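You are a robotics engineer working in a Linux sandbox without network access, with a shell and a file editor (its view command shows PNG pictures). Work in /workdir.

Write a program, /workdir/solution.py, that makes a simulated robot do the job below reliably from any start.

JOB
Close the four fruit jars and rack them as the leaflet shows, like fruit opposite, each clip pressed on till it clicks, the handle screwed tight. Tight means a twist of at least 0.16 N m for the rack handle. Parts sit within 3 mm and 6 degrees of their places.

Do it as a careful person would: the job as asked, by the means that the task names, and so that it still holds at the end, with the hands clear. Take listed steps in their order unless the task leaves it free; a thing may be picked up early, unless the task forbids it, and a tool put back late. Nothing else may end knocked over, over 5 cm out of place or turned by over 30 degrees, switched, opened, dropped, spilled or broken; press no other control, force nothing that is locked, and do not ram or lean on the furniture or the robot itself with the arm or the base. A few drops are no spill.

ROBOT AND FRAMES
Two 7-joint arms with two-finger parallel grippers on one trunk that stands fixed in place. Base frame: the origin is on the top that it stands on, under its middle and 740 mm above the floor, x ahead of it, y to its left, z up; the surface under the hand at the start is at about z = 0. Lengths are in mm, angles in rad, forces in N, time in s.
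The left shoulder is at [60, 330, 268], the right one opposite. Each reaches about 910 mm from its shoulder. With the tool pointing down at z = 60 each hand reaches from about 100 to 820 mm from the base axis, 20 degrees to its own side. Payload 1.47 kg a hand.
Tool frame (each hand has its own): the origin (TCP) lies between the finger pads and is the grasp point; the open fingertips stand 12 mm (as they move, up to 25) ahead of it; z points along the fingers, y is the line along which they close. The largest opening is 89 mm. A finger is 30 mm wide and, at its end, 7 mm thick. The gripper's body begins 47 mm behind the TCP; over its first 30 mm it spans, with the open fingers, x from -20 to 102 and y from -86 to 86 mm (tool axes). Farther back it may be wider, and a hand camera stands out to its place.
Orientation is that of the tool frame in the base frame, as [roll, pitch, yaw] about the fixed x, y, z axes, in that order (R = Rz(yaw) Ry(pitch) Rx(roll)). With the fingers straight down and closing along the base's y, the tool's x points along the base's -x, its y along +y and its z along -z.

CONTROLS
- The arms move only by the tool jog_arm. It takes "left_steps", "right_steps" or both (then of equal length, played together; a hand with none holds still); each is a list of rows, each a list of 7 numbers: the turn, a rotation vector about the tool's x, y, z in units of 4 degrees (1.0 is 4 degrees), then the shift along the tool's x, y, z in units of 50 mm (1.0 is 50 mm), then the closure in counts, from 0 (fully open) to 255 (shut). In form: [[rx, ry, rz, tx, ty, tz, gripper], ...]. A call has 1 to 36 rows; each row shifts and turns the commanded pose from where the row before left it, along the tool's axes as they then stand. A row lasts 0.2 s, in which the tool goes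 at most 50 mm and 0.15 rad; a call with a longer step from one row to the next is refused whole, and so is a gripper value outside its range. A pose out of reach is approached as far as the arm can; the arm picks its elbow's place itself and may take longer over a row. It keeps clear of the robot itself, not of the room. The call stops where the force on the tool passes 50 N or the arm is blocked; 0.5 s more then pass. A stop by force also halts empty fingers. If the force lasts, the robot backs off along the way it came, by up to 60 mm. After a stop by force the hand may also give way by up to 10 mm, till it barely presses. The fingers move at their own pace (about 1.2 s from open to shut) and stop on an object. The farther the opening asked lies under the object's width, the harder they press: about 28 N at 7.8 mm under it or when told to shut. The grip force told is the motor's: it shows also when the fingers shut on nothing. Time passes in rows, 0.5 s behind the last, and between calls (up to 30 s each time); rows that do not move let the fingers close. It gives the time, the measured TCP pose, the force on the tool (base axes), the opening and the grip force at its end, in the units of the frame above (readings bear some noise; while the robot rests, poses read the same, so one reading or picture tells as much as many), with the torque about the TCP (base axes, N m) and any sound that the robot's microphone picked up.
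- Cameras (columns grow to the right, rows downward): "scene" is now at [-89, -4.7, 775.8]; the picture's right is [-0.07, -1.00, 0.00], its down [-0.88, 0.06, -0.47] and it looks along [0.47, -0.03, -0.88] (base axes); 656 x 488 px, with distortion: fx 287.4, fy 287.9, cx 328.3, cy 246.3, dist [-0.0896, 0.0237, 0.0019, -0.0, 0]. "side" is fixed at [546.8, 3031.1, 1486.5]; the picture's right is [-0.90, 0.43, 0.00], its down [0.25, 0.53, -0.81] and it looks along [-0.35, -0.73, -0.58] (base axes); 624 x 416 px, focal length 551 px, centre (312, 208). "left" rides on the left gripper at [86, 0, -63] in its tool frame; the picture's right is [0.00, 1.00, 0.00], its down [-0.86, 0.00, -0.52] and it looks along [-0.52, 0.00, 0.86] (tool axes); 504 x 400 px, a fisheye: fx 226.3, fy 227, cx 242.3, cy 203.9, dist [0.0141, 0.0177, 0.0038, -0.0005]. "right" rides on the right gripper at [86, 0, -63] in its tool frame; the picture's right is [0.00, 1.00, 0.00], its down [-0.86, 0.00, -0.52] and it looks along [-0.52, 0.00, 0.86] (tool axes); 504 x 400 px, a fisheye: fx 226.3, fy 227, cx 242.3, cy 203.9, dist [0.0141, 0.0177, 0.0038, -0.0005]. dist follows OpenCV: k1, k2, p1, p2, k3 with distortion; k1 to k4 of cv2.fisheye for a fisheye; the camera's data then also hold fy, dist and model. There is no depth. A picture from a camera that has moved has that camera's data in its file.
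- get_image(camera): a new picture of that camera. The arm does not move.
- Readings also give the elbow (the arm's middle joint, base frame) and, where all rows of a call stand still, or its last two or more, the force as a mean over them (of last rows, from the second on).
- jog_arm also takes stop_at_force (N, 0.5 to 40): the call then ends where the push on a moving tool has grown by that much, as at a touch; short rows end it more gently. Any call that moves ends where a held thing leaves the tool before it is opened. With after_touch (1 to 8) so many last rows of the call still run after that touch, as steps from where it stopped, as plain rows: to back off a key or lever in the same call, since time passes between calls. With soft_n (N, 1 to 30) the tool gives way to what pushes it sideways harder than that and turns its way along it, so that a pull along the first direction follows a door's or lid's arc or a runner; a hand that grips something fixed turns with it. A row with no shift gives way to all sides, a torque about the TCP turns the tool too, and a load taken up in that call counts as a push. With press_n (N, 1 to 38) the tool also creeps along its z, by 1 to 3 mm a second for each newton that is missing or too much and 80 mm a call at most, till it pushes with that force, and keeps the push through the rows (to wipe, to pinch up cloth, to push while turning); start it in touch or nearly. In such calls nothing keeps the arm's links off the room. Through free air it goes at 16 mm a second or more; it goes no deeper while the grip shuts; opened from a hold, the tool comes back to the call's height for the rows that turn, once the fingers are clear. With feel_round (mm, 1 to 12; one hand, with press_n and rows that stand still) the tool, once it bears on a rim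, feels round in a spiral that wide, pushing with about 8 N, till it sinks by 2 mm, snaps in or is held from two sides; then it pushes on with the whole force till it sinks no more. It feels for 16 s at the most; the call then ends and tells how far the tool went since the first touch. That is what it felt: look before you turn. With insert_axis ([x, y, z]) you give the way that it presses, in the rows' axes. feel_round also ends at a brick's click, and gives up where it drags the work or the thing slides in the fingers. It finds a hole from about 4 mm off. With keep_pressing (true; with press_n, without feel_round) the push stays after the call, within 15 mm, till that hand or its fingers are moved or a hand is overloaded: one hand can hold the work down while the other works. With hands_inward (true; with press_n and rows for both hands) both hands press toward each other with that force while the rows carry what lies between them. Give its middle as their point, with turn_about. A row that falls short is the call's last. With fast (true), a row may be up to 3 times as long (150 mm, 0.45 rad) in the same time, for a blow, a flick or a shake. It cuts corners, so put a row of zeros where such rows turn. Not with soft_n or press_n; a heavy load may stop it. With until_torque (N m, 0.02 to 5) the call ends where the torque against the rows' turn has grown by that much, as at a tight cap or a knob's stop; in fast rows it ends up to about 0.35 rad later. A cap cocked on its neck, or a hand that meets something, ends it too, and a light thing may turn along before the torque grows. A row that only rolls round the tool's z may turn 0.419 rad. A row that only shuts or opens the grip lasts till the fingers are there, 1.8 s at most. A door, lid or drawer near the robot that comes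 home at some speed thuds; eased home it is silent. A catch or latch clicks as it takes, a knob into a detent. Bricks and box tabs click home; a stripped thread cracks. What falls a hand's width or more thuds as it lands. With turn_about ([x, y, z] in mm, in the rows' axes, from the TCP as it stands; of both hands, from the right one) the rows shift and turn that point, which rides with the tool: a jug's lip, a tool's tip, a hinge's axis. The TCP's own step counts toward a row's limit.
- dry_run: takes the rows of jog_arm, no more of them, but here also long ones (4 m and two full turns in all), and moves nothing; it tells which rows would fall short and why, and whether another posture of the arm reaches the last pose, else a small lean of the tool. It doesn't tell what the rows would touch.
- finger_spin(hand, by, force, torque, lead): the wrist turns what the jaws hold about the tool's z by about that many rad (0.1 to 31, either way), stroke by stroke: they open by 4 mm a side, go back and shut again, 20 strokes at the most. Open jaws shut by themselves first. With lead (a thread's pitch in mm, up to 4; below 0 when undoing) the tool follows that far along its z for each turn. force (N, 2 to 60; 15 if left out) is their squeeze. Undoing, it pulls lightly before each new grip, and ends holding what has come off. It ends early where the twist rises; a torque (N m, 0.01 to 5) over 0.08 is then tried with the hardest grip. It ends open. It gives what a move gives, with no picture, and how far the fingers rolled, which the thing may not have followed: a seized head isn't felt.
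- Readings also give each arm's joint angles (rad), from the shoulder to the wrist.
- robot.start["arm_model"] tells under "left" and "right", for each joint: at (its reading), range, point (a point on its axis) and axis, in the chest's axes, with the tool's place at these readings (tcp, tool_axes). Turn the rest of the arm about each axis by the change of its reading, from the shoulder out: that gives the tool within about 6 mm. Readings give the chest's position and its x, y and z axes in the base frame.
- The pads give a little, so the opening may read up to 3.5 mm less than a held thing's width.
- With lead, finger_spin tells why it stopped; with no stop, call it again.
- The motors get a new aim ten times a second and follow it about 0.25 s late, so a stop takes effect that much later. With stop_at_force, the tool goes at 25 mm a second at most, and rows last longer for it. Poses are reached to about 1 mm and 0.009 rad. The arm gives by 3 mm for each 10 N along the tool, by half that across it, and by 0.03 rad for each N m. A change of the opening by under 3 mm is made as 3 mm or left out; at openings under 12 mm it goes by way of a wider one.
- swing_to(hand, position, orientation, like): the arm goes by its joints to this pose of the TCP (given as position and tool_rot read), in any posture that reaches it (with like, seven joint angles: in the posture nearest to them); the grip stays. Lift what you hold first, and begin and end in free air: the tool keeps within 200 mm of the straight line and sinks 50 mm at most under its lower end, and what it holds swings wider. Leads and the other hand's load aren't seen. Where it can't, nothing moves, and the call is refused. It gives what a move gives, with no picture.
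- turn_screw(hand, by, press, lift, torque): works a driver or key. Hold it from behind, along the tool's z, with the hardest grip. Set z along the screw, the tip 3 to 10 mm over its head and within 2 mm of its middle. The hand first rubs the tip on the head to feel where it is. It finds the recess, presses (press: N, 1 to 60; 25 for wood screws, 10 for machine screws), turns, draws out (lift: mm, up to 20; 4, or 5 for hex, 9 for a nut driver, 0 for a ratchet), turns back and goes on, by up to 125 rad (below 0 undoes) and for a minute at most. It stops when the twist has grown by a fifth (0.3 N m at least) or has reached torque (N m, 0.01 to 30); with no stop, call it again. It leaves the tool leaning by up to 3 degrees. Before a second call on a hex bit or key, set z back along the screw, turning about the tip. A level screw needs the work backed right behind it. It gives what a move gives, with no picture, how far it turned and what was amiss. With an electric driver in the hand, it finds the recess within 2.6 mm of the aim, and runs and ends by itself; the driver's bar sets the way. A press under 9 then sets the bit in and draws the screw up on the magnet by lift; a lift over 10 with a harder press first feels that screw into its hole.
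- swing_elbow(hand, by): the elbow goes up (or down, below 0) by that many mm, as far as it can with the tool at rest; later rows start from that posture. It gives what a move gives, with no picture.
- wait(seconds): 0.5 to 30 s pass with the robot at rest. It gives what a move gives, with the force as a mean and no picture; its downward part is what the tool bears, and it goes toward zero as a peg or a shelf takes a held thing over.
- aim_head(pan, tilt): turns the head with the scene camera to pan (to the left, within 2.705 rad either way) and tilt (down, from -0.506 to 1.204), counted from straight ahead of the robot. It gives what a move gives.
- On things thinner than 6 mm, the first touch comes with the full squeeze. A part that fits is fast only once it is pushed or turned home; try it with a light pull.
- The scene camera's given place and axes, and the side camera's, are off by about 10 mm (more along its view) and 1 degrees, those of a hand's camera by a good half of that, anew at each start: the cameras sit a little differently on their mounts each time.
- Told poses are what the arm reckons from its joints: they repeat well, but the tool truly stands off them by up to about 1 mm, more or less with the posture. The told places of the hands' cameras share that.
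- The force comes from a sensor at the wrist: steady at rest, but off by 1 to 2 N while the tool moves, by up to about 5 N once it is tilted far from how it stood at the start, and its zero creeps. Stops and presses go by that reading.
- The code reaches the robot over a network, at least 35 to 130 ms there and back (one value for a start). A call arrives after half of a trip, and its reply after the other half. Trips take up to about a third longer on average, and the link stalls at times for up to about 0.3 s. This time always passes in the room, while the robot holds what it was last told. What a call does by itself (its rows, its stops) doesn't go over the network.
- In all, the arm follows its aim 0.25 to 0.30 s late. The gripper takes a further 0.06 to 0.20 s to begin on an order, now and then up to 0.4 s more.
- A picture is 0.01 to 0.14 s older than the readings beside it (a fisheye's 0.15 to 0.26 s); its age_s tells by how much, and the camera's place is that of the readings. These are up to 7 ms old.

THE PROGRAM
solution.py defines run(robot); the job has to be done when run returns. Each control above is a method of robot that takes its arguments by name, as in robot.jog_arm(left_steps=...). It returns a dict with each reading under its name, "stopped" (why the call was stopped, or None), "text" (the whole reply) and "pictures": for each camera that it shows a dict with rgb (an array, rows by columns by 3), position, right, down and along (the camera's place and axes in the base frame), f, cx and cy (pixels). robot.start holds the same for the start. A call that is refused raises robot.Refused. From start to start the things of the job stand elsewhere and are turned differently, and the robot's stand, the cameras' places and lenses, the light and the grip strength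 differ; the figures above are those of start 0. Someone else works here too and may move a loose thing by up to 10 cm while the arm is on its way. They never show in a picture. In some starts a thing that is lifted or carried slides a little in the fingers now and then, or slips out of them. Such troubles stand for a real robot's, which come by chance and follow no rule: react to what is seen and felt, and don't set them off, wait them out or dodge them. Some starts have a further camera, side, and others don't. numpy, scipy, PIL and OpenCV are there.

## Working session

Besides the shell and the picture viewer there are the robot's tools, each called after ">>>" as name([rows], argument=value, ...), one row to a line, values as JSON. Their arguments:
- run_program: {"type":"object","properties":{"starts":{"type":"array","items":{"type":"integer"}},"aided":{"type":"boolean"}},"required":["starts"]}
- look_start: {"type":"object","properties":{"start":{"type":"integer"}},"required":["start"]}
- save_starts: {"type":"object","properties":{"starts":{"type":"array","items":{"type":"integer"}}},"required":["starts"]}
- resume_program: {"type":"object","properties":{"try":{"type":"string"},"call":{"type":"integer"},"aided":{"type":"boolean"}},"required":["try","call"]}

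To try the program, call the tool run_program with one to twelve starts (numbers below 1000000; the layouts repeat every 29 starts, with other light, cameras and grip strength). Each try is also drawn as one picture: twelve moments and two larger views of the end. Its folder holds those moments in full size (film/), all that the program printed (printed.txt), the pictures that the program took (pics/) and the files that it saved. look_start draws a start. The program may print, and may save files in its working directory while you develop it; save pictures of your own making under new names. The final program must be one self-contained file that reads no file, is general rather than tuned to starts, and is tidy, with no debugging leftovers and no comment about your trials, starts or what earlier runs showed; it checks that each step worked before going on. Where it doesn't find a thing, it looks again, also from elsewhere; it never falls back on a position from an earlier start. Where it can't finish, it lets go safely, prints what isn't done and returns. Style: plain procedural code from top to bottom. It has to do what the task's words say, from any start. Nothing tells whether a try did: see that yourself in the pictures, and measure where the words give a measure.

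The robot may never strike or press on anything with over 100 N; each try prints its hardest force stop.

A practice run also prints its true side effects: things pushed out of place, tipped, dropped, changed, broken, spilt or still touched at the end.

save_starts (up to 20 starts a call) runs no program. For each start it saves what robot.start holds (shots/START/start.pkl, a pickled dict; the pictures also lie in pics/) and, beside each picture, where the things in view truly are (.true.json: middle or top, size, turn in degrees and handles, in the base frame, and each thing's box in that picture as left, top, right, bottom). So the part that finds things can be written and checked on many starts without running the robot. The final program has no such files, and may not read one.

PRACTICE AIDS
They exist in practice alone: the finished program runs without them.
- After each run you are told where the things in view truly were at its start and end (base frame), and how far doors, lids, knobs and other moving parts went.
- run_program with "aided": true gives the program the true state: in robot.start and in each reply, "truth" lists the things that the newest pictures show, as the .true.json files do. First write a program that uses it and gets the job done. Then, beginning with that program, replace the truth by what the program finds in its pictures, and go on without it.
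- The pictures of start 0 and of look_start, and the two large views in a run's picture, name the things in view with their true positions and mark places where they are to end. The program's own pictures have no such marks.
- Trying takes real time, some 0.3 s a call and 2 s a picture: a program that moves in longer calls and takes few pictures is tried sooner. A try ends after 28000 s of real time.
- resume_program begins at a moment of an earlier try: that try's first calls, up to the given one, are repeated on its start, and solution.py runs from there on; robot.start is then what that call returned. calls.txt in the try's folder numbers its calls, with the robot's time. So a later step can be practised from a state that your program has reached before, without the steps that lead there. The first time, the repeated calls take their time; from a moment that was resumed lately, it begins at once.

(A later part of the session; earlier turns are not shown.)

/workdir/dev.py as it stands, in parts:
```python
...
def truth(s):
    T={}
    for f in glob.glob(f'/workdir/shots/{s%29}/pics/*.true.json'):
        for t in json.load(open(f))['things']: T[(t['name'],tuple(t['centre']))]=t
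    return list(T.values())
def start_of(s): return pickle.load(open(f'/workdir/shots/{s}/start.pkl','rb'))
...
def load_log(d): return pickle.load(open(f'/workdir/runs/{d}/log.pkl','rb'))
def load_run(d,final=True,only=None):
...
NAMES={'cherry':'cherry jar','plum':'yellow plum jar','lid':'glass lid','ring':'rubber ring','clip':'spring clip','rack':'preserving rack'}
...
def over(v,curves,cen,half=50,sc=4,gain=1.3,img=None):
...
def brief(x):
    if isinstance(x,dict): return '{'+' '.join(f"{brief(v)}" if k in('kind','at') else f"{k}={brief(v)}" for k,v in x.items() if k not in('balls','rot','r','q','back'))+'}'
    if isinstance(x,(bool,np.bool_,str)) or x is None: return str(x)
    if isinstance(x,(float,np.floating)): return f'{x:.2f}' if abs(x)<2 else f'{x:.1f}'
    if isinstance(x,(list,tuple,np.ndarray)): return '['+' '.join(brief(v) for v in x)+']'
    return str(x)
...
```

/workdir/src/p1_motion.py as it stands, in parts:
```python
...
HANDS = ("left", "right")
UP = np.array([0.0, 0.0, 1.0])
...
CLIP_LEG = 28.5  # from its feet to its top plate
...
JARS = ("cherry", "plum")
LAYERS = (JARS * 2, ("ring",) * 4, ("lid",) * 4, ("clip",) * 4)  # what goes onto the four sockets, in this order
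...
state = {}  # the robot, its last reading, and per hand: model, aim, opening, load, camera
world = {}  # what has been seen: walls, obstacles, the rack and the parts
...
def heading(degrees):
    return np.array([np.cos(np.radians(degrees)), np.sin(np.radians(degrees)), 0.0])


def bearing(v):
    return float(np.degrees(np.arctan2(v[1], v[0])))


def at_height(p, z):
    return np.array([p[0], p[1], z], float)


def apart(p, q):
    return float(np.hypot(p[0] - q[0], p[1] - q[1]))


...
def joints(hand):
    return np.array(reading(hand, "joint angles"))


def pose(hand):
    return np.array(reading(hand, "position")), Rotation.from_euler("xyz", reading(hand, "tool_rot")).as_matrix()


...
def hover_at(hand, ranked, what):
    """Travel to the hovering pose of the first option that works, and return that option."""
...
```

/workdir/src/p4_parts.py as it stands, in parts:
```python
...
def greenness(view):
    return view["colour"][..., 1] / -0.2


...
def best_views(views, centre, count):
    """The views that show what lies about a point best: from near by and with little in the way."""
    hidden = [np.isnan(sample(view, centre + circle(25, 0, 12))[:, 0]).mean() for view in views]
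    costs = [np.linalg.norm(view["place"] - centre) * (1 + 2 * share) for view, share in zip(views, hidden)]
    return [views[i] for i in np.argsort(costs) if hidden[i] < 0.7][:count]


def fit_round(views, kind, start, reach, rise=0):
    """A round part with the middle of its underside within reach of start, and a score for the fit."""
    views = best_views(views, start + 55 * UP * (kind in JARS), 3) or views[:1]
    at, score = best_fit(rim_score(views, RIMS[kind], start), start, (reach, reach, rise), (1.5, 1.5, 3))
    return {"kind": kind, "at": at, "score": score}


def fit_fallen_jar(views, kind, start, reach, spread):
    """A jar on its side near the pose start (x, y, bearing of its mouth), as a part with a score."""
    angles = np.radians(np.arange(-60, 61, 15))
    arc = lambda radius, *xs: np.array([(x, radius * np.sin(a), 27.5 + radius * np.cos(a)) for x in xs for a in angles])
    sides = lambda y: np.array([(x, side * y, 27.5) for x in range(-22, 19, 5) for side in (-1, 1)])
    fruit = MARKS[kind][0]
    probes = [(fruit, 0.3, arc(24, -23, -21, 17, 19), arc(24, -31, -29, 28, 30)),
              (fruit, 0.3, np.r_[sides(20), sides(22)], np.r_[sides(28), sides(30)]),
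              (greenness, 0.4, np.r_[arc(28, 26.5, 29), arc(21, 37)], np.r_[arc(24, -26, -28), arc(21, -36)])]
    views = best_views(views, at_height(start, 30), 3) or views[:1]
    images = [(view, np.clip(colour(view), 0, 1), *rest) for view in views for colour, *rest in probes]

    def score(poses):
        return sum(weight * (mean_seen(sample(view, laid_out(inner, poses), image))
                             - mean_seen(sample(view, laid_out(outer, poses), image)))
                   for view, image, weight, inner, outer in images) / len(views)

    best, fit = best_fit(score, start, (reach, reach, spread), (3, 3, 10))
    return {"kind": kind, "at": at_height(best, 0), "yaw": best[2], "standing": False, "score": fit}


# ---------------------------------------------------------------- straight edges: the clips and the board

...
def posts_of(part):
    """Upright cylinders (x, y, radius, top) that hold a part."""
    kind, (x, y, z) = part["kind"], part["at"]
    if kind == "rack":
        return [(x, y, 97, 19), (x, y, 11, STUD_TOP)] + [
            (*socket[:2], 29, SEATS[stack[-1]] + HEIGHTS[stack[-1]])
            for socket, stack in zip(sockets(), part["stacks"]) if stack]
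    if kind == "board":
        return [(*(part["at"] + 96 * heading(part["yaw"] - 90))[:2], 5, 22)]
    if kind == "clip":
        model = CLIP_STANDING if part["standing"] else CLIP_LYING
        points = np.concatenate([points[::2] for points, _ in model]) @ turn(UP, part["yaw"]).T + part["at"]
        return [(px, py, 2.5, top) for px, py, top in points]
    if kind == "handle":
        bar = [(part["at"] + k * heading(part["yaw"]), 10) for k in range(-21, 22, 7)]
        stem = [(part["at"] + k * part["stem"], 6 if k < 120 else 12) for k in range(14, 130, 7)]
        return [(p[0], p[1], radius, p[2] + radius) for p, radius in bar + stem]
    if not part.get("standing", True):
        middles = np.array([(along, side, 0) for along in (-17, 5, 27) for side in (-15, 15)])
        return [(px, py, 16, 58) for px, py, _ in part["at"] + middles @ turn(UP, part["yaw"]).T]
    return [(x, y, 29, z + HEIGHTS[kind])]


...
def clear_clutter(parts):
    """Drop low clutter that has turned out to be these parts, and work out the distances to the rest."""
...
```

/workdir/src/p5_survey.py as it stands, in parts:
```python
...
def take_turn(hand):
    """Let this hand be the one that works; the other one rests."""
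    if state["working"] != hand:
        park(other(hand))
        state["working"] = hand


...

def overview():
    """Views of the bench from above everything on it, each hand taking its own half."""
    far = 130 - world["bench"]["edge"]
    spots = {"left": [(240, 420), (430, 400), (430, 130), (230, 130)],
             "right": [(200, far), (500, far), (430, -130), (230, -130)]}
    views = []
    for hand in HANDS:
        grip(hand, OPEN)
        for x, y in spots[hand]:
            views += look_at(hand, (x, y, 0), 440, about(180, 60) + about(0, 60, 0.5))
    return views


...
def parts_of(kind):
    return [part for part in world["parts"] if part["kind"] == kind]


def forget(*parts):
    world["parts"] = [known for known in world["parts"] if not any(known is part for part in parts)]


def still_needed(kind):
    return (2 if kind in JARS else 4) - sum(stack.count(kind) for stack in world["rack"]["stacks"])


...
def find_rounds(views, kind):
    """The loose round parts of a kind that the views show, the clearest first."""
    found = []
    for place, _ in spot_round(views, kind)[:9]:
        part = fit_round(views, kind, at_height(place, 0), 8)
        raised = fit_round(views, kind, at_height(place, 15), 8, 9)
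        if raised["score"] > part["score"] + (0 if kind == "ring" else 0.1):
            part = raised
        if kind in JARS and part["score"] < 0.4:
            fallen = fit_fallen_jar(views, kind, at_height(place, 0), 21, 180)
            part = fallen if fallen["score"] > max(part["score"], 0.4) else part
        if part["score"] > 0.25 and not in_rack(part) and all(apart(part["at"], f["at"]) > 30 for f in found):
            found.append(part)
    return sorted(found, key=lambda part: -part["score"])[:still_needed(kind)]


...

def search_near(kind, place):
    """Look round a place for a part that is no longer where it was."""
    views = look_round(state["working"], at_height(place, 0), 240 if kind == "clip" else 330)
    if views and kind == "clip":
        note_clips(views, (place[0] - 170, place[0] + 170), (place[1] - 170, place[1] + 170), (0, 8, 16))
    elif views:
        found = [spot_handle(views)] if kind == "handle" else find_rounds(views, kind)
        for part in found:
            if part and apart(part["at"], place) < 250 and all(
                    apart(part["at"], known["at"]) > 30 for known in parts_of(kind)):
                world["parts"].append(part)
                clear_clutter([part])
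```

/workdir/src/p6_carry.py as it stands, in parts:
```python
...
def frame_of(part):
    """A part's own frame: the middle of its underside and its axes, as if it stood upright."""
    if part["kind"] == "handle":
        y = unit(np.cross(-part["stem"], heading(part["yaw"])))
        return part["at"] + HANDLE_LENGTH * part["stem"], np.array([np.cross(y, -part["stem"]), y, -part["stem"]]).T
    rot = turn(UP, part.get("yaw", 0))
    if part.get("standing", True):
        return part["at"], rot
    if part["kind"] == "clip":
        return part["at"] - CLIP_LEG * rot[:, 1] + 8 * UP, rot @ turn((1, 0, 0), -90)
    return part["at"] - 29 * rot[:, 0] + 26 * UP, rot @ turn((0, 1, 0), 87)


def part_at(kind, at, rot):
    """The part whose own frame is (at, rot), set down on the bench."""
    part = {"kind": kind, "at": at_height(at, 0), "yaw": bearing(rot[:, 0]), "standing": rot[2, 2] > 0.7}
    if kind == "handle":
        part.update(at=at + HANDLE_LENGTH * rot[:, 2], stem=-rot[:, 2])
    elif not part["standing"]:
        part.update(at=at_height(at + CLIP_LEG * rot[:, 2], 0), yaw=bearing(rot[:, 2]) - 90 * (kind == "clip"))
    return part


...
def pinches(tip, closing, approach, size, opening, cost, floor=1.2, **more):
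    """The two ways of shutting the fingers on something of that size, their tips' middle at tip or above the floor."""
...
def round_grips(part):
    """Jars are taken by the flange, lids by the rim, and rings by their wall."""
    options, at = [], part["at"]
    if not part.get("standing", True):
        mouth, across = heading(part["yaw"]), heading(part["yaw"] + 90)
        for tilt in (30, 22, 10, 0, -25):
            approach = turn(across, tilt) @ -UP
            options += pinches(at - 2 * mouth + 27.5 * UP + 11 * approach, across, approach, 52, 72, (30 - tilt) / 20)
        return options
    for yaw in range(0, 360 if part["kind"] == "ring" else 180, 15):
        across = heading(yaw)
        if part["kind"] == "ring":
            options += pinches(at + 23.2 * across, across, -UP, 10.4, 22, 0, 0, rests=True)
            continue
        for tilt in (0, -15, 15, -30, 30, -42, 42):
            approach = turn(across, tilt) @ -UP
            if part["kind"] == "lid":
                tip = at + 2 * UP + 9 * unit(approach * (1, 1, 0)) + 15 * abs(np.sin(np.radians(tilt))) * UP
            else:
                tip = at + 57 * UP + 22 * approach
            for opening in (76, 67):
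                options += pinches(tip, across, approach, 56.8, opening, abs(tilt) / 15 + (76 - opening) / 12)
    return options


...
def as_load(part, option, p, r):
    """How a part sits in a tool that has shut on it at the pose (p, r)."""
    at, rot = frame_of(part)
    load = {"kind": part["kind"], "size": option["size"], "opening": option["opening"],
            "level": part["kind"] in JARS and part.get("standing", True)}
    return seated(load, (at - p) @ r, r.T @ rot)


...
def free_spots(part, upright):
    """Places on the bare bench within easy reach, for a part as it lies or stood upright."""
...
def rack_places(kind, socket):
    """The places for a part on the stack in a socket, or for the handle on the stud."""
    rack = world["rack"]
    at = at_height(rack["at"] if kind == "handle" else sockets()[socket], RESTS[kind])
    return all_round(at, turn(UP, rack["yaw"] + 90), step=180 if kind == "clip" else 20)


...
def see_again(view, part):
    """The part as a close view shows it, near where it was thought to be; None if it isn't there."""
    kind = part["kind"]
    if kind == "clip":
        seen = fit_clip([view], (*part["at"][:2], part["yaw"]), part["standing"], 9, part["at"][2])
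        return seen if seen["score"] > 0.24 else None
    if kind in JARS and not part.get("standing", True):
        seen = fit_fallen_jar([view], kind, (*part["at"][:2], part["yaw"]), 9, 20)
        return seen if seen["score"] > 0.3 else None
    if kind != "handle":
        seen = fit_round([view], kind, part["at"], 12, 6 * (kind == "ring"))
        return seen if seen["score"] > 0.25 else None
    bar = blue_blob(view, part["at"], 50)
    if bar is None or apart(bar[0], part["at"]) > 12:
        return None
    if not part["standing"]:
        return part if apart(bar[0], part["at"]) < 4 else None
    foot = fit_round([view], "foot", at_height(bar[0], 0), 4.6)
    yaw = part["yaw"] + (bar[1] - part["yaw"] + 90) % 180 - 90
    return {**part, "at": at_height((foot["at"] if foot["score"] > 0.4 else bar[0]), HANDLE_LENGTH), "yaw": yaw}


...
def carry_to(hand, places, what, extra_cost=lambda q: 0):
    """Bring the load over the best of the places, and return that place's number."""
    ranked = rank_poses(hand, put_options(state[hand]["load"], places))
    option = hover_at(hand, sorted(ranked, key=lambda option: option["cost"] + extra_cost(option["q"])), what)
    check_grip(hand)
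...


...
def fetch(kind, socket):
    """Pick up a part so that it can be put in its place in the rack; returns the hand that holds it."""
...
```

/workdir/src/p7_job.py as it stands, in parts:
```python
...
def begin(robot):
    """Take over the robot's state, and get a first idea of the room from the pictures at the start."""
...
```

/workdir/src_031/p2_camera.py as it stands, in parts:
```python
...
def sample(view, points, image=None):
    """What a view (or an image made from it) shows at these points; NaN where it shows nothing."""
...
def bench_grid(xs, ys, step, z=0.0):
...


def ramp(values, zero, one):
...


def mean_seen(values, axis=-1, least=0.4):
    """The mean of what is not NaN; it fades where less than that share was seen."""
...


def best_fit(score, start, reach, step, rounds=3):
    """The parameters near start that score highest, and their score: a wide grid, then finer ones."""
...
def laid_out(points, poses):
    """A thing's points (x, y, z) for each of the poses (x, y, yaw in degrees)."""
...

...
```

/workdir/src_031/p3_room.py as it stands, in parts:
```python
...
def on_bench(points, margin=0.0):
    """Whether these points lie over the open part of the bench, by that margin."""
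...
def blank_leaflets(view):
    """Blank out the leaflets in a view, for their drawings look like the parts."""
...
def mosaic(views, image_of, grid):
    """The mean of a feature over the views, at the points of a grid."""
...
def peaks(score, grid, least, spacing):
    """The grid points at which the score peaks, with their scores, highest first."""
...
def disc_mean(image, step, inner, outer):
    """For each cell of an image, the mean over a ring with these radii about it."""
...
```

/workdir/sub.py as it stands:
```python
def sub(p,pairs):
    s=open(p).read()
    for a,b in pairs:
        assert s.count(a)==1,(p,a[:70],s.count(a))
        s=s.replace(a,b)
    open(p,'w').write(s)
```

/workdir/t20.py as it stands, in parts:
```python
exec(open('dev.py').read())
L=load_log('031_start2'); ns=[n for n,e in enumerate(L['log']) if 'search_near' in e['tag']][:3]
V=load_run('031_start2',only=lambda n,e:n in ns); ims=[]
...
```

View /workdir/v/a.png

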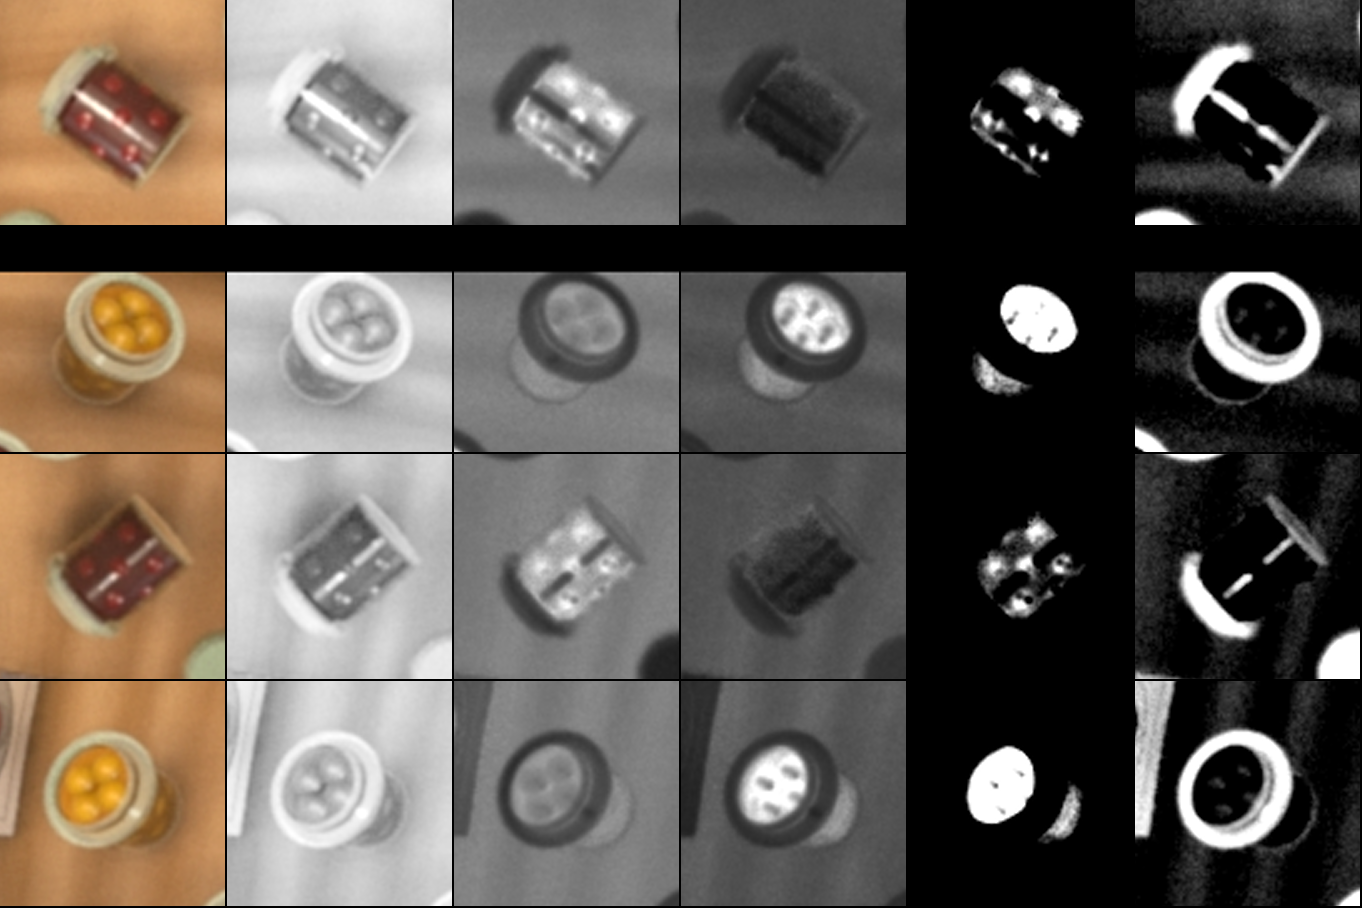

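```bash
cd /workdir && python3 - <<'E'
from sub import sub
s=open('src/p4_parts.py').read()
a=s.index('def fit_fallen_jar'); b=s.index('# ---------------------------------------------------------------- straight edges')
s=s[:a]+'''def arches(radius, xs, span):
    """Points on top of a jar that lies along x with its flange at x = 0, up to span degrees from its crest."""
    return np.array([(x, 0, 28) + radius * heading(90 + angle)[[2, 0, 1]]
                     for x in xs for angle in range(-span, span + 1, 15)])


def fit_fallen_jar(views, start, reach, spread):
    """A jar on its side near the pose start (its flange's x and y, its mouth's bearing), as a part with a score."""
    views = best_views(views, at_height(start, 30), 3) or views[:1]
    glass = np.r_[arches(28, (-1, 2), 75), arches(22, (6, 9), 45)]
    beside = np.r_[arches(26, (-6, -8, -16), 45), [(x, y, 28) for x in (-2, 0, 2) for y in (-35, -33, 33, 35)],
                   arches(24, (26,), 60)]
    body = arches(24, (-15, -25, -35, -45), 45)
    images = [(view, np.clip(greenness(view), 0, 1), ramp(np.linalg.norm(view["colour"][..., 1:], axis=-1), 0.08, 0.2))
              for view in views]

    def score(poses):
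        seen = lambda view, points, image: mean_seen(sample(view, laid_out(points, poses), image))
        return sum(seen(view, glass, green) - seen(view, beside, green) + 0.4 * (seen(view, body, strange) - 1)
                   for view, green, strange in images) / len(views)

    best, fit = best_fit(score, start, (reach, reach, spread), (3, 3, 10))
    yellow = np.concatenate([sample(view, laid_out(body, best[None])[0])[:, 2] for view in views])
    return {"kind": JARS[int((yellow > 0.05).mean() > 0.15)], "at": at_height(best, 0), "yaw": best[2],
            "standing": False, "score": fit}


def spot_fallen_jars(views):
    """The jars that lie on their sides, the clearest first."""
    grid = bench_grid((-60, 760), (-850, 700), 3, 46)
    glass = disc_mean(mosaic(views, lambda view: np.clip(greenness(view), 0, 1), grid), 3, 0, 9)
    places = [place for place, _ in peaks(glass * on_bench(grid), grid, 0.4, 21)
              if all(apart(place, part["at"]) > (75 if part["kind"] == "rack" else 30) for part in world["parts"])]
    jars = [fit_fallen_jar(views, at_height(place, 0), 15, 180) for place in places[:25]]
    return sorted((jar for jar in jars if jar["score"] > 0.5), key=lambda jar: -jar["score"])


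'''+s[b:]
s=s.replace('for along in (-17, 5, 27)','for along in (-45, -23, -1)')
open('src/p4_parts.py','w').write(s)
sub('src/p5_survey.py',[
('''        if kind in JARS and part["score"] < 0.4:
            fallen = fit_fallen_jar(views, kind, at_height(place, 0), 21, 180)
            part = fallen if fallen["score"] > max(part["score"], 0.4) else part
''',''),
('''    return sorted(found, key=lambda part: -part["score"])[:still_needed(kind)]
''','''    found.sort(key=lambda part: -part["score"])
    if kind in JARS and sum(part["score"] > 0.4 for part in found) < still_needed(kind):
        for jar in [jar for jar in spot_fallen_jars(views) if jar["kind"] == kind][:1]:
            if not any(apart(part["at"], jar["at"]) < 50 and part["score"] > 0.4 for part in found):
                found = [jar] + [part for part in found if apart(part["at"], jar["at"]) > 50]
    return found[:still_needed(kind)]
''')])
sub('src/p6_carry.py',[
('return part["at"] - 29 * rot[:, 0] + 26 * UP','return part["at"] - 57 * rot[:, 0] + 26 * UP'),
('''    elif not part["standing"]:
        part.update(at=at_height(at + CLIP_LEG * rot[:, 2], 0), yaw=bearing(rot[:, 2]) - 90 * (kind == "clip"))
''','''    elif kind == "clip" and not part["standing"]:
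        part.update(at=at_height(at + CLIP_LEG * rot[:, 2], 0), yaw=bearing(rot[:, 2]) - 90)
    elif not part["standing"]:
        part.update(at=at_height(at + 57 * rot[:, 2], 0), yaw=bearing(rot[:, 2]))
'''),
('pinches(at - 2 * mouth + 27.5 * UP','pinches(at - 30 * mouth + 27.5 * UP'),
('''fit_fallen_jar([view], kind, (*part["at"][:2], part["yaw"]), 9, 20)
        return seen if seen["score"] > 0.3 else None''','''fit_fallen_jar([view], (*part["at"][:2], part["yaw"]), 9, 20)
        return {**seen, "kind": kind} if seen["score"] > 0.4 else None'''),
])
E
cat > t26.py <<'E'
exec(open('dev.py').read())
L=load_log('031_start2'); ns=[n for n,e in enumerate(L['log']) if 'search_near' in e['tag']][:3]
V=load_run('031_start2',only=lambda n,e:n in ns or 'overview' in e['tag'] and n>30 and n<48)
S=[blank_leaflets(v) for v in V if 'search_near' in v['tag']]; W=[blank_leaflets(v) for v in V if 'overview' in v['tag']][:8]
world['parts']=[world['rack']]
print('true flange',np.array([341,60,0])+22.5*heading(47))
import re,inspect
src=open('src/p4_parts.py').read(); a=src.index('def spot_fallen_jars'); exec(src[a:src.index('# ---',a)].replace('> 0.5','> 0.2'))
for vs in (S,W,S[:1],S[1:2],S[2:]):
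    t=time.time(); print(brief(spot_fallen_jars(vs)[:4]).replace('standing=False',''),round(time.time()-t,1))
E
python3 t26.py
```

```text
true flange [356.3449631   76.45545829   0.        ]
[{cherry [206.0 -243.8 0.00] yaw=-155.6  score=0.20} {cherry [206.0 -243.8 0.00] yaw=-155.6  score=0.20} {cherry [206.0 -243.8 0.00] yaw=-155.6  score=0.20} {cherry [206.0 -243.8 0.00] yaw=-155.6  score=0.20}] 3.1
[{plum [465.6 -122.0 0.00] yaw=-91.6  score=0.66} {cherry [351.5 80.2 0.00] yaw=48.4  score=0.57} {plum [477.6 -118.7 0.00] yaw=-42.5  score=0.49} {plum [319.2 -262.5 0.00] yaw=171.0  score=0.43}] 2.2
[{cherry [205.3 -247.7 0.00] yaw=-114.4  score=0.34} {cherry [205.3 -247.7 0.00] yaw=-114.4  score=0.34} {cherry [205.3 -247.7 0.00] yaw=-114.4  score=0.34} {cherry [203.8 -246.0 0.00] yaw=-130.6  score=0.34}] 1.0
[{cherry [224.0 -237.8 0.00] yaw=46.4  score=0.47} {cherry [202.3 -250.8 0.00] yaw=-165.0  score=0.47} {cherry [202.3 -250.8 0.00] yaw=-165.0  score=0.47} {cherry [202.3 -250.8 0.00] yaw=-165.0  score=0.47}] 1.1
[{cherry [200.3 -242.9 0.00] yaw=-119.4  score=0.29} {cherry [200.3 -242.9 0.00] yaw=-119.4  score=0.29} {cherry [200.3 -242.9 0.00] yaw=-119.4  score=0.29} {cherry [203.5 -244.0 0.00] yaw=-103.4  score=0.29}] 1.0
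```

```bash
cd /workdir && python3 - <<'E'
from sub import sub
sub('src/p4_parts.py',[('mosaic(views, lambda view: np.clip(greenness(view), 0, 1), grid)','mosaic(views, greenness, grid)'),('(75 if part["kind"] == "rack" else 30)','(100 if part["kind"] == "rack" else 36)')])
E
cat > t26.py <<'E'
exec(open('dev.py').read())
L=load_log('031_start2'); ns=[n for n,e in enumerate(L['log']) if 'search_near' in e['tag']][:3]
V=load_run('031_start2',only=lambda n,e:n in ns or 'overview' in e['tag'] and n>30 and n<48)
S=[blank_leaflets(v) for v in V if 'search_near' in v['tag']]; W=[blank_leaflets(v) for v in V if 'overview' in v['tag']][:8]
world['parts']=[world['rack']]
src=open('src/p4_parts.py').read(); a=src.index('def spot_fallen_jars'); exec(src[a:src.index('# ---',a)].replace('> 0.5','> 0.2'))
for vs in (S,W,S[:1],S[1:2],S[2:]):
    t=time.time(); print(brief(spot_fallen_jars(vs)[:5]).replace('standing=False',''),round(time.time()-t,1))
j=fit_fallen_jar(S,(356,76,47),9,20); P=np.array([[*j['at'][:2],j['yaw']]]); print(brief(j))
glass = np.r_[arches(28, (-1, 2), 75), arches(22, (6, 9), 45)]
beside = np.r_[arches(26, (-6, -8, -16), 45), [(x, y, 28) for x in (-2, 0, 2) for y in (-35, -33, 33, 35)], arches(24, (26,), 60)]
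grid([over(v,[laid_out(glass,P)[0],laid_out(beside,P)[0]],[345,64,28],50,4,1.1) for v in S],3)
E
python3 t26.py
```

```text
[{cherry [353.5 76.5 0.00] yaw=51.0  score=0.85} {plum [490.8 -111.5 0.00] yaw=-31.0  score=0.72} {plum [472.3 140.9 0.00] yaw=56.4  score=0.66} {cherry [365.7 -29.0 0.00] yaw=-179.4  score=0.61} {plum [479.4 119.7 0.00] yaw=-19.1  score=0.52}] 2.6
[{plum [465.6 -122.0 0.00] yaw=-91.6  score=0.66} {cherry [351.5 80.2 0.00] yaw=48.4  score=0.57} {plum [474.4 -120.6 0.00] yaw=-56.2  score=0.54} {cherry [4.0 -297.5 0.00] yaw=33.4  score=0.35} {cherry [750.1 611.4 0.00] yaw=-105.0  score=0.23}] 2.0
[{plum [489.4 -114.2 0.00] yaw=-41.3  score=0.89} {cherry [353.3 76.5 0.00] yaw=50.8  score=0.87} {plum [472.9 139.7 0.00] yaw=49.0  score=0.82} {cherry [366.0 -27.0 0.00] yaw=170.0  score=0.67} {plum [456.9 -95.9 0.00] yaw=158.6  score=0.59}] 1.0
[{cherry [354.0 76.3 0.00] yaw=51.0  score=0.92} {plum [491.3 -107.7 0.00] yaw=-22.6  score=0.86} {plum [472.4 142.5 0.00] yaw=54.4  score=0.77} {cherry [365.7 -26.4 0.00] yaw=-187.0  score=0.70} {plum [457.1 -92.7 0.00] yaw=154.0  score=0.57}] 1.0
[{cherry [351.6 78.9 0.00] yaw=53.4  score=0.80} {cherry [401.3 -40.0 0.00] yaw=-29.4  score=0.79} {plum [492.9 -114.0 0.00] yaw=-36.0  score=0.75} {plum [480.0 133.8 0.00] yaw=30.0  score=0.73} {cherry [401.4 -22.1 0.00] yaw=37.5  score=0.62}] 0.9
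{cherry [353.6 76.5 0.00] yaw=51.0 standing=False score=0.85}
```

View /workdir/v/a.png

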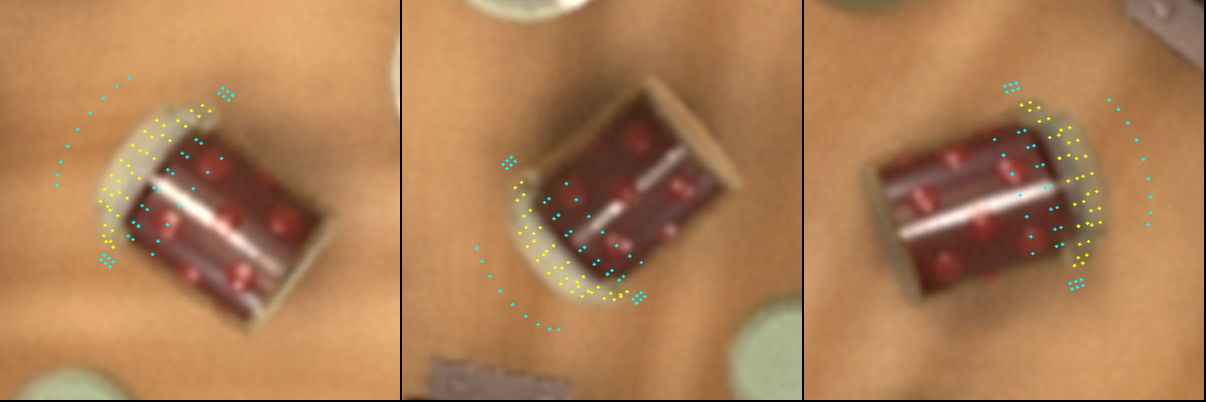

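```bash
cd /workdir && python3 - <<'E'
from sub import sub
sub('src/p4_parts.py',[('''    return sorted((jar for jar in jars if jar["score"] > 0.5), key=lambda jar: -jar["score"])
''','''    upright = lambda jar: fit_round(views, jar["kind"], jar["at"] - 18 * heading(jar["yaw"]), 15)["score"] > 0.4
    return sorted((jar for jar in jars if jar["score"] > 0.5 and not upright(jar)), key=lambda jar: -jar["score"])
''')])
sub('src/p5_survey.py',[('''            if not any(apart(part["at"], jar["at"]) < 50 and part["score"] > 0.4 for part in found):
                found = [jar] + [part for part in found if apart(part["at"], jar["at"]) > 50]
''','''            found = [jar] + [part for part in found if apart(part["at"], jar["at"]) > 50]
''')])
E
python3 t26.py | cut -c1-200 | head -5; python3 - <<'E'
exec(open('/workdir/dev.py').read())
for t in truth(1): print({k:v for k,v in t.items() if k!='box'})
E
```

```text
[{cherry [353.5 76.5 0.00] yaw=51.0  score=0.85} {cherry [5.3 -284.7 0.00] yaw=-61.4  score=0.43} {cherry [410.4 466.3 0.00] yaw=130.6  score=0.34} {cherry [350.7 -192.9 0.00] yaw=111.6  score=0.31} {
[{cherry [351.5 80.2 0.00] yaw=48.4  score=0.57} {cherry [4.0 -297.5 0.00] yaw=33.4  score=0.35} {cherry [750.1 611.4 0.00] yaw=-105.0  score=0.23} {cherry [363.2 -614.0 0.00] yaw=-164.5  score=0.22}]
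[{cherry [353.3 76.5 0.00] yaw=50.8  score=0.87} {cherry [430.3 347.8 0.00] yaw=157.6  score=0.57} {plum [372.4 144.4 0.00] yaw=-91.0  score=0.39} {cherry [354.1 -190.0 0.00] yaw=111.8  score=0.38} {c
[{cherry [354.0 76.3 0.00] yaw=51.0  score=0.92} {cherry [202.3 -250.8 0.00] yaw=-165.0  score=0.47} {cherry [386.5 433.2 0.00] yaw=-121.6  score=0.45} {cherry [339.8 -208.6 0.00] yaw=140.6  score=0.4
[{cherry [351.6 78.9 0.00] yaw=53.4  score=0.80} {cherry [5.3 -284.7 0.00] yaw=-61.4  score=0.43} {cherry [349.6 -188.9 0.00] yaw=113.0  score=0.41} {plum [369.7 147.6 0.00] yaw=-89.4  score=0.40} {pl
{'name': 'preserving rack', 'centre': [361.0, -37.0, 15.0], 'size': [194.0, 194.0, 29.0], 'yaw': -82.0, 'tilt': 0, 'foot_top_z': [0.0, 29.0]}
{'name': 'cherry jar', 'centre': [240.0, 125.0, 35.0], 'size': [58.0, 58.0, 69.0], 'yaw': -94.0, 'tilt': 0, 'foot_top_z': [0.0, 69.0]}
{'name': 'rubber ring', 'centre': [175.0, -244.0, 18.0], 'size': [57.0, 57.0, 3.0], 'yaw': -80.0, 'tilt': 0, 'foot_top_z': [16.0, 19.0]}
{'name': 'glass lid', 'centre': [176.0, 347.0, 7.0], 'size': [57.0, 57.0, 14.0], 'yaw': -111.0, 'tilt': 0, 'foot_top_z': [0.0, 14.0]}
{'name': 'yellow plum jar', 'centre': [327.0, 132.0, 35.0], 'size': [58.0, 58.0, 69.0], 'yaw': -77.0, 'tilt': 0, 'foot_top_z': [0.0, 69.0]}
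{'name': 'rubber ring', 'centre': [190.0, -332.0, 18.0], 'size': [57.0, 57.0, 3.0], 'yaw': -80.0, 'tilt': 0, 'foot_top_z': [16.0, 19.0]}
{'name': 'glass lid', 'centre': [351.0, 324.0, 7.0], 'size': [57.0, 57.0, 14.0], 'yaw': -176.0, 'tilt': 0, 'foot_top_z': [0.0, 14.0]}
{'name': 'cherry jar', 'centre': [164.0, 231.0, 35.0], 'size': [58.0, 58.0, 69.0], 'yaw': -59.0, 'tilt': 0, 'foot_top_z': [0.0, 69.0]}
{'name': 'rubber ring', 'centre': [264.0, -228.0, 18.0], 'size': [57.0, 57.0, 3.0], 'yaw': -80.0, 'tilt': 0, 'foot_top_z': [16.0, 19.0]}
{'name': 'glass lid', 'centre': [422.0, 137.0, 7.0], 'size': [57.0, 57.0, 14.0], 'yaw': -83.0, 'tilt': 0, 'foot_top_z': [0.0, 14.0]}
{'name': 'yellow plum jar', 'centre': [347.0, 243.0, 35.0], 'size': [58.0, 58.0, 69.0], 'yaw': -78.0, 'tilt': 0, 'foot_top_z': [0.0, 69.0]}
{'name': 'rubber ring', 'centre': [279.0, -317.0, 18.0], 'size': [57.0, 57.0, 3.0], 'yaw': -80.0, 'tilt': 0, 'foot_top_z': [16.0, 19.0]}
{'name': 'glass lid', 'centre': [444.0, 235.0, 7.0], 'size': [57.0, 57.0, 14.0], 'yaw': -116.0, 'tilt': 0, 'foot_top_z': [0.0, 14.0]}
{'name': 'spring clip', 'centre': [138.0, -42.0, 8.0], 'size': [64.0, 16.0, 42.0], 'yaw': 104.0, 'tilt': 90, 'foot_top_z': [0.0, 16.0]}
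{'name': 'spring clip', 'centre': [529.0, -387.0, 8.0], 'size': [64.0, 16.0, 42.0], 'yaw': -21.0, 'tilt': 90, 'foot_top_z': [0.0, 16.0]}
{'name': 'spring clip', 'centre': [431.0, -261.0, 8.0], 'size': [64.0, 16.0, 42.0], 'yaw': -166.0, 'tilt': 90, 'foot_top_z': [0.0, 16.0]}
```

```bash
cd /workdir && cat > t27.py <<'E'
# kinematic dry run of the planner on the true layouts
exec(open('dev.py').read())
class R: Refused=KeyError
def command(name,**a):
    if name=='swing_to':
        h=a['hand']; rd=state['reading']=dict(state['reading']); rd[h+'_joint angles']=a['like']; rd[h+'_position']=a['position']; rd[h+'_tool_rot']=a['orientation']; state['swings']+=1
    return {**state['reading'],'stopped':None}
def grip(hand,w): state['reading']={**state['reading'],hand+'_grip_width':w}; state[hand]['opening']=w; return w
def check_grip(hand): pass
def tag(h,o): return f"{h[0]}{np.degrees(np.arccos(min(1,-o['r'][2,2]))):.0f}{'F'*int(abs(joints(h)[4])>2.2)}"
def pick(hand,part,grips):
    take_turn(hand); grip(hand,grips[0]['opening']); o=hover_at(hand,grips,'pick'); forget(part); grip(hand,o['size']); state[hand]['load']=as_load(part,o,o['p'],o['r']); out.append(tag(hand,o))
def set_down(hand,places):
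    load=state[hand]['load']; at,rot,_=places[carry_to(hand,places,'spot')]; world['parts'].append(part_at(load['kind'],at,rot)); state[hand]['load']=None; out.append('>'+tag(hand,dict(r=pose(hand)[1])))
def search_for(k,t): pass
for s in map(int,sys.argv[1:]):
    t0=time.time(); st=start_of(s); r=R(); r.start=st; state.clear(); world.clear(); begin(r); state['swings']=0; world['heights'][:]=0; clear_clutter([]); T=truth(s); out=[]
    for h in HANDS: state[h]['mount']=np.full(6,1e-6)
    K={v:k for k,v in NAMES.items()}
    for t in T:
        k=K.get(t['name']); c=np.array(t['centre'])
        if k=='rack': world['rack'].update(at=at_height(c,0),yaw=(t['yaw']+45)%90-45)
        elif k=='clip': up=t['tilt']<45; world['parts'].append(dict(kind=k,at=at_height(c,0)+(0 if up else 7.5)*heading(t['yaw']+90),yaw=t['yaw'],standing=up))
        elif k: world['parts'].append(dict(kind=k,at=at_height(c,16*(k=='ring')))); ry=t['yaw'] if k=='ring' else locals().get('ry')
    world['parts'].append(dict(kind='board',at=at_height(np.mean([p['at'] for p in parts_of('ring')],0),0),yaw=ry+90))
    take_turn('left'); take_turn('right'); n=len(parts_of('clip'))
    for layer,kinds in enumerate(LAYERS+(('handle',),)):
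        out.append('|')
        for socket,kind in enumerate(kinds):
            if kind=='handle' or kind=='clip' and socket>=n:
                p=part_at(kind,np.array([2000.,0,0]),np.eye(3)); world['parts'].append(part_at(kind,*free_spots(p,True)[0][:2]))
            try:
                h=fetch(kind,socket); carry_to(h,rack_places(kind,socket),'rack'); out.append('='+tag(h,dict(r=pose(h)[1]))+' ')
            except Trouble as e: out.append(f'[!{kind}{socket} {e}] ')
            state[state['working']]['load']=None
            if kind!='handle': world['rack']['stacks'][socket].append(kind)
    print(s,brief(world['rack']['at'][:2]),''.join(out),f"{time.time()-t0:.0f}s",flush=True)
E
(python3 t27.py $(seq 0 2 28) > v/p0.txt 2>&1 &) ; python3 t27.py $(seq 1 2 27) > v/p1.txt 2>&1; sleep 30; cat v/p0.txt v/p1.txt | sort -n | cut -c1-420
```

```text
0 [414.0 -76.0] |r15=r15 r0=r0 r0=r0 r0=r0 |r0=r0 r0=r0 r0=r0 r0=r0 |r0=r0 r0=r0 r0=r0 r0=r0 |r15>r15r22>r68r0=r0 r40F>r50r0=r0 r30>r30r22>r22r22>r22r22>r22r22>r22r22>r22[!clip2 the clip can't be brought to its place] r0=r0 |r0=r0  23s
1 [361.0 -37.0] |r15=r15 r0=r0 r0=r0 r0=r0 |r0=r0 r0=r0 [!ring2 can't get to pick: no clear way for the arm] [!ring3 can't get to pick: no clear way for the arm] |l30=l30 l0=l0 l0=l0 l0=l0 |l0>l0l0>l0l0>l0l0>l0l0>l0l0>l0[!clip0 the clip can't be brought to its place] l0>l0l0>l0l0>l0l0>l0l0>l0l0>l0[!clip1 the clip can't be brought to its place] l0>l0l0>l0l0>l0l0>l0l0>l0l0>l0[!clip2 the clip can't be brought to its pla
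2 [389.0 -290.0] |r0=r0 r0=r0 r0=r0 r0=r0 |r0=r0 r0=r0 r0=r0 r0=r0 |r0=r0 r0=r0 r0=r0 l30=l30 |r30>r60r0=r0 r15>r15r30>r60r0=r0 r22>r68r0=r0 r0=r0 |r0=r0  16s
3 [292.0 -285.0] |r0=r0 r15=r15 l15=l15 l0=l0 |r0=r0 r0=r0 r0=r0 r0=r0 |r0=r0 r0=r0F r15=r15 r0=r0 |r30>r60r0=r0 r30>r30r22>r68r0=r0 r22>r68r0=r0F r0=r0 |r0=r0  16s
4 [354.0 -206.0] |r0=r0 r30=r30 r15=r15 r0=r0 |r0F=r0 r0=r0 r0=r0 r0=r0 |r0=r0 r0=r0 r0=r0 r0=r0 |r0=r0 r30>r30r15>r75r0=r0 r22>r68r0=r0 r0=r0 |r0=r0  17s
5 [419.0 -271.0] |r0=r0 r0=r0 r0=r0 l30=l30 |r0=r0 r0=r0 r0=r0 r0=r0 |r0=r0 r0=r0 r0=r0 r0=r0 |r22F>r68r0=r0 r0>r0r30>r60r0=r0 r0>r0r22>r68r0=r0 r0=r0 |r0=r0  18s
6 [371.0 -41.0] |r15=r15 r0=r0 r0=r0 r0=r0 |r0=r0 r0=r0 [!ring2 can't get to pick: no clear way for the arm] [!ring3 can't get to pick: no clear way for the arm] |l0=l0 l0=l0 r15=r15 r0=r0 |r30>r60r0=r0 l22>l68l0=l0 l40>l40l30>l60l0=l0 l0=l0 |l0=l0  22s
7 [185.0 -46.0] |r15=r15 r30=r30 r0=r0 r0=r0 |r0=r0 r0=r0 l0=l0 l0=l0 |l0=l0 l15=l15 l0=l0 l0=l0 |r0[!clip0 can't get to spot: no clear way for the arm] r30>r30r22>r68r0=r0 r15>r15r22>r68l0=l0 l0=l0 |l0=l0  20s
8 [300.0 -46.0] |r15=r15 r0=r0 r15=r15 r0=r0 |r0=r0 l0=l0 r0=r0 [!ring3 can't get to pick: no clear way for the arm] |l15=l15 l0=l0 l0=l0 l0=l0 |l0>l0l22>l68l0=l0 l15>l15l22>l68l0=l0 r22>r68r0=r0 r0=r0 |r0=r0  20s
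9 [365.0 -202.0] |r0=r0 r0=r0 r15=r15 r0=r0 |r0=r0 r0=r0 r0=r0 [!ring3 no hand can take the ring] |r0=r0 r0=r0 r0=r0 r0=r0 |r0=r0 r15>r15r30>r60r0=r0 r15>r75r0=r0 r0=r0 |r0=r0  15s
10 [389.0 -290.0] |r0=r0 r0=r0 l30[!cherry2 can't get to rack: no clear way for the arm] l15=l15 |r0=r0 r0=r0 r0=r0 r0=r0 |r0=r0 r0=r0 r0=r0 l15=l15 |r15>r15r30>r60r0=r0 r30>r60r0=r0 r0>r0r30>r60r0=r0 r0=r0 |r0=r0  23s
11 [418.0 -109.0] |r15=r15 r0=r0 r0=r0 r0=r0 |r0=r0 r0=r0 r0=r0 r0=r0 |r15=r15 r15=r15 r0=r0 r0=r0 |r30>r60r0=r0 r15>r75r0=r0 r30>r60r0=r0 r0=r0 |r0=r0  14s
12 [382.0 -304.0] |r0=r0 r0=r0 r30=r30 r0=r0 |r0=r0 r0=r0 r0=r0 r0=r0 |r0=r0 r0=r0 r0=r0 r0=r0 |r30>r30r15>r75r0=r0 r15>r15r30>r60r0=r0 r15>r75r0=r0 r0=r0 |r0=r0  18s
13 [355.0 -59.0] |r0=r0 r0=r0 r0=r0 r0=r0 |r0=r0 r0=r0 l0=l0 l0=l0 |l15=l15 l0=l0 r15=r15 r0=r0 |r0=r0 [!clip1 can't get to pick: no clear way for the arm] [!clip2 can't get to pick: no clear way for the arm] r0=r0 |r0=r0  17s
14 [426.0 -86.0] |r15=r15 r0=r0 r0=r0 r0=r0 |r0=r0 r0=r0 r0=r0 r0=r0 |r15=r15 r0=r0 r0=r0 r0=r0 |l22>l68l0=l0 r22>r68r0=r0 r15>r75r0=r0 r0=r0 |r0=r0  15s
15 [341.0 -201.0] |r0=r0 r0=r0 r0=r0 l30=l30 |r0=r0 r0F=r0 r0=r0 r0=r0 |r15=r15 r0=r0 r0=r0 r0=r0 |r0>r0r30>r60r0=r0 r22>r68r0=r0 r30>r60r0=r0 r0=r0 |r0=r0  17s
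16 [234.0 -94.0] |r15=r15 r0=r0 r0=r0 r0=r0 |r0=r0 r0=r0 r0=r0 r0=r0 |r30=r30 r0=r0 r0=r0 r0=r0 |r15>r75r0=r0 r0>r0r30>r60r0=r0 r15>r75r0=r0 r0=r0 |r0=r0  14s
17 [331.0 -48.0] |r0=r0 r15=r15 r15=r15 r0=r0 |r0=r0 l0=l0 l0=l0 [!ring3 can't get to pick: no clear way for the arm] |l30=l30 l0=l0 l0=l0 l0=l0 |l0=l0 l0=l0 r30>r60r0=r0 r0=r0 |r0=r0  14s
18 [389.0 -90.0] |r0=r0 r0=r0 r0=r0 r0=r0 |r0=r0 r0=r0 r0=r0 r0=r0 |r30=r30 r0=r0 r0=r0 r0=r0 |r15>r75r0=r0 r15>r75r0=r0 r30>r60r0=r0 r0=r0 |r0=r0  12s
19 [347.0 -234.0] |r0=r0 r0=r0 r0=r0 r0=r0 |r0=r0 r0=r0 r0=r0 r0=r0 |r0=r0 r0=r0 r0=r0 r0=r0 |r30>r30r22>r68r0=r0 r0>r0r30>r60r0=r0 r30>r60r0=r0 r0=r0 |r0=r0  16s
20 [387.0 -211.0] |r0=r0 r0=r0 l15=l15 l0=l0 |r0=r0 r0=r0 r0=r0 r0=r0 |r0=r0 r0=r0 r0=r0 r0=r0 |r22>r68r0=r0 r0>r0r30>r60r0=r0 r22>r68r0=r0 r0=r0 |r0=r0  14s
21 [313.0 -314.0] |r0=r0 r15=r15 l15=l15 l15=l15 |r0=r0 r0=r0 r0=r0 r0=r0 |r0=r0 r0=r0 r0=r0F r0=r0 |r22>r22r30>r60r0=r0 r30>r60r0=r0 r15>r15r30>r30r30>r60r0=r0 r0=r0 |r0=r0  19s
22 [418.0 -64.0] |r30=r30 r0=r0 r0=r0 r0=r0 |r0=r0 l0=l0 l0=l0 l0=l0 |l0=l0 l0=l0 l0=l0 l0=l0 |l30>l60l0=l0 r30>r60r0=r0 r40>r40r15>r15r15>r15r15>r15r15>r15r15>r15[!clip2 the clip can't be brought to its place] r0=r0 |r0=r0  22s
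23 [392.0 -293.0] |r0=r0 r0=r0 r0=r0 l15=l15 |r0=r0 r0=r0 r0=r0 r0=r0 |r0=r0 r0=r0 r0=r0 r0=r0 |r15>r15r30>r60r0=r0 r22>r68r0=r0 r30>r60r0=r0 r0=r0 |r0=r0  19s
24 [395.0 -223.0] |r0=r0 r0=r0 r15=r15 r15=r15 |r0=r0 r0=r0 r0=r0 r0=r0 |r0=r0 r0=r0 r0=r0 r0=r0 |r0=r0 r22>r68r0=r0 r0>r0r30>r60r0=r0 r0=r0 |r0=r0  13s
25 [407.0 -273.0] |r0=r0 r0=r0 l15=l15 l15=l15 |r0=r0 r0=r0 r0=r0 r0=r0 |r0=r0 r0=r0 r0=r0 r0=r0 |r15>r75r0=r0 r15>r75r0=r0 r15>r75r0=r0 r0=r0 |r0=r0  16s
26 [332.0 -60.0] |r30=r30 r15=r15 r0=r0 r0=r0 |r0=r0 r0=r0 [!ring2 can't get to pick: no clear way for the arm] [!ring3 can't get to pick: no clear way for the arm] |l0=l0 l0=l0 l0=l0 l0=l0 |[!clip0 can't get to pick: no clear way for the arm] [!clip1 can't get to pick: no clear way for the arm] [!clip2 can't get to pick: no clear way for the arm] r0=r0 |r0=r0  19s
27 [371.0 -103.0] |r0=r0 r15=r15 r0=r0 r0=r0 |r0=r0 r0=r0 r0=r0 r0=r0 |r0=r0 r0=r0 r0=r0 r0=r0 |r22>r68r0=r0 l22>l68l0=l0 l15>l75l0=l0 l0=l0 |l0=l0  14s
28 [368.0 -31.0] |r0=r0 r0=r0 r0=r0 r30=r30 |r0=r0 r0=r0 [!ring2 can't get to pick: no clear way for the arm] [!ring3 can't get to pick: no clear way for the arm] |l30=l30 l0=l0 l0=l0 l0=l0 |[!clip0 can't get to pick: no clear way for the arm] [!clip1 can't get to pick: no clear way for the arm] [!clip2 can't get to pick: no clear way for the arm] r0=r0 |r0=r0  20s
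```

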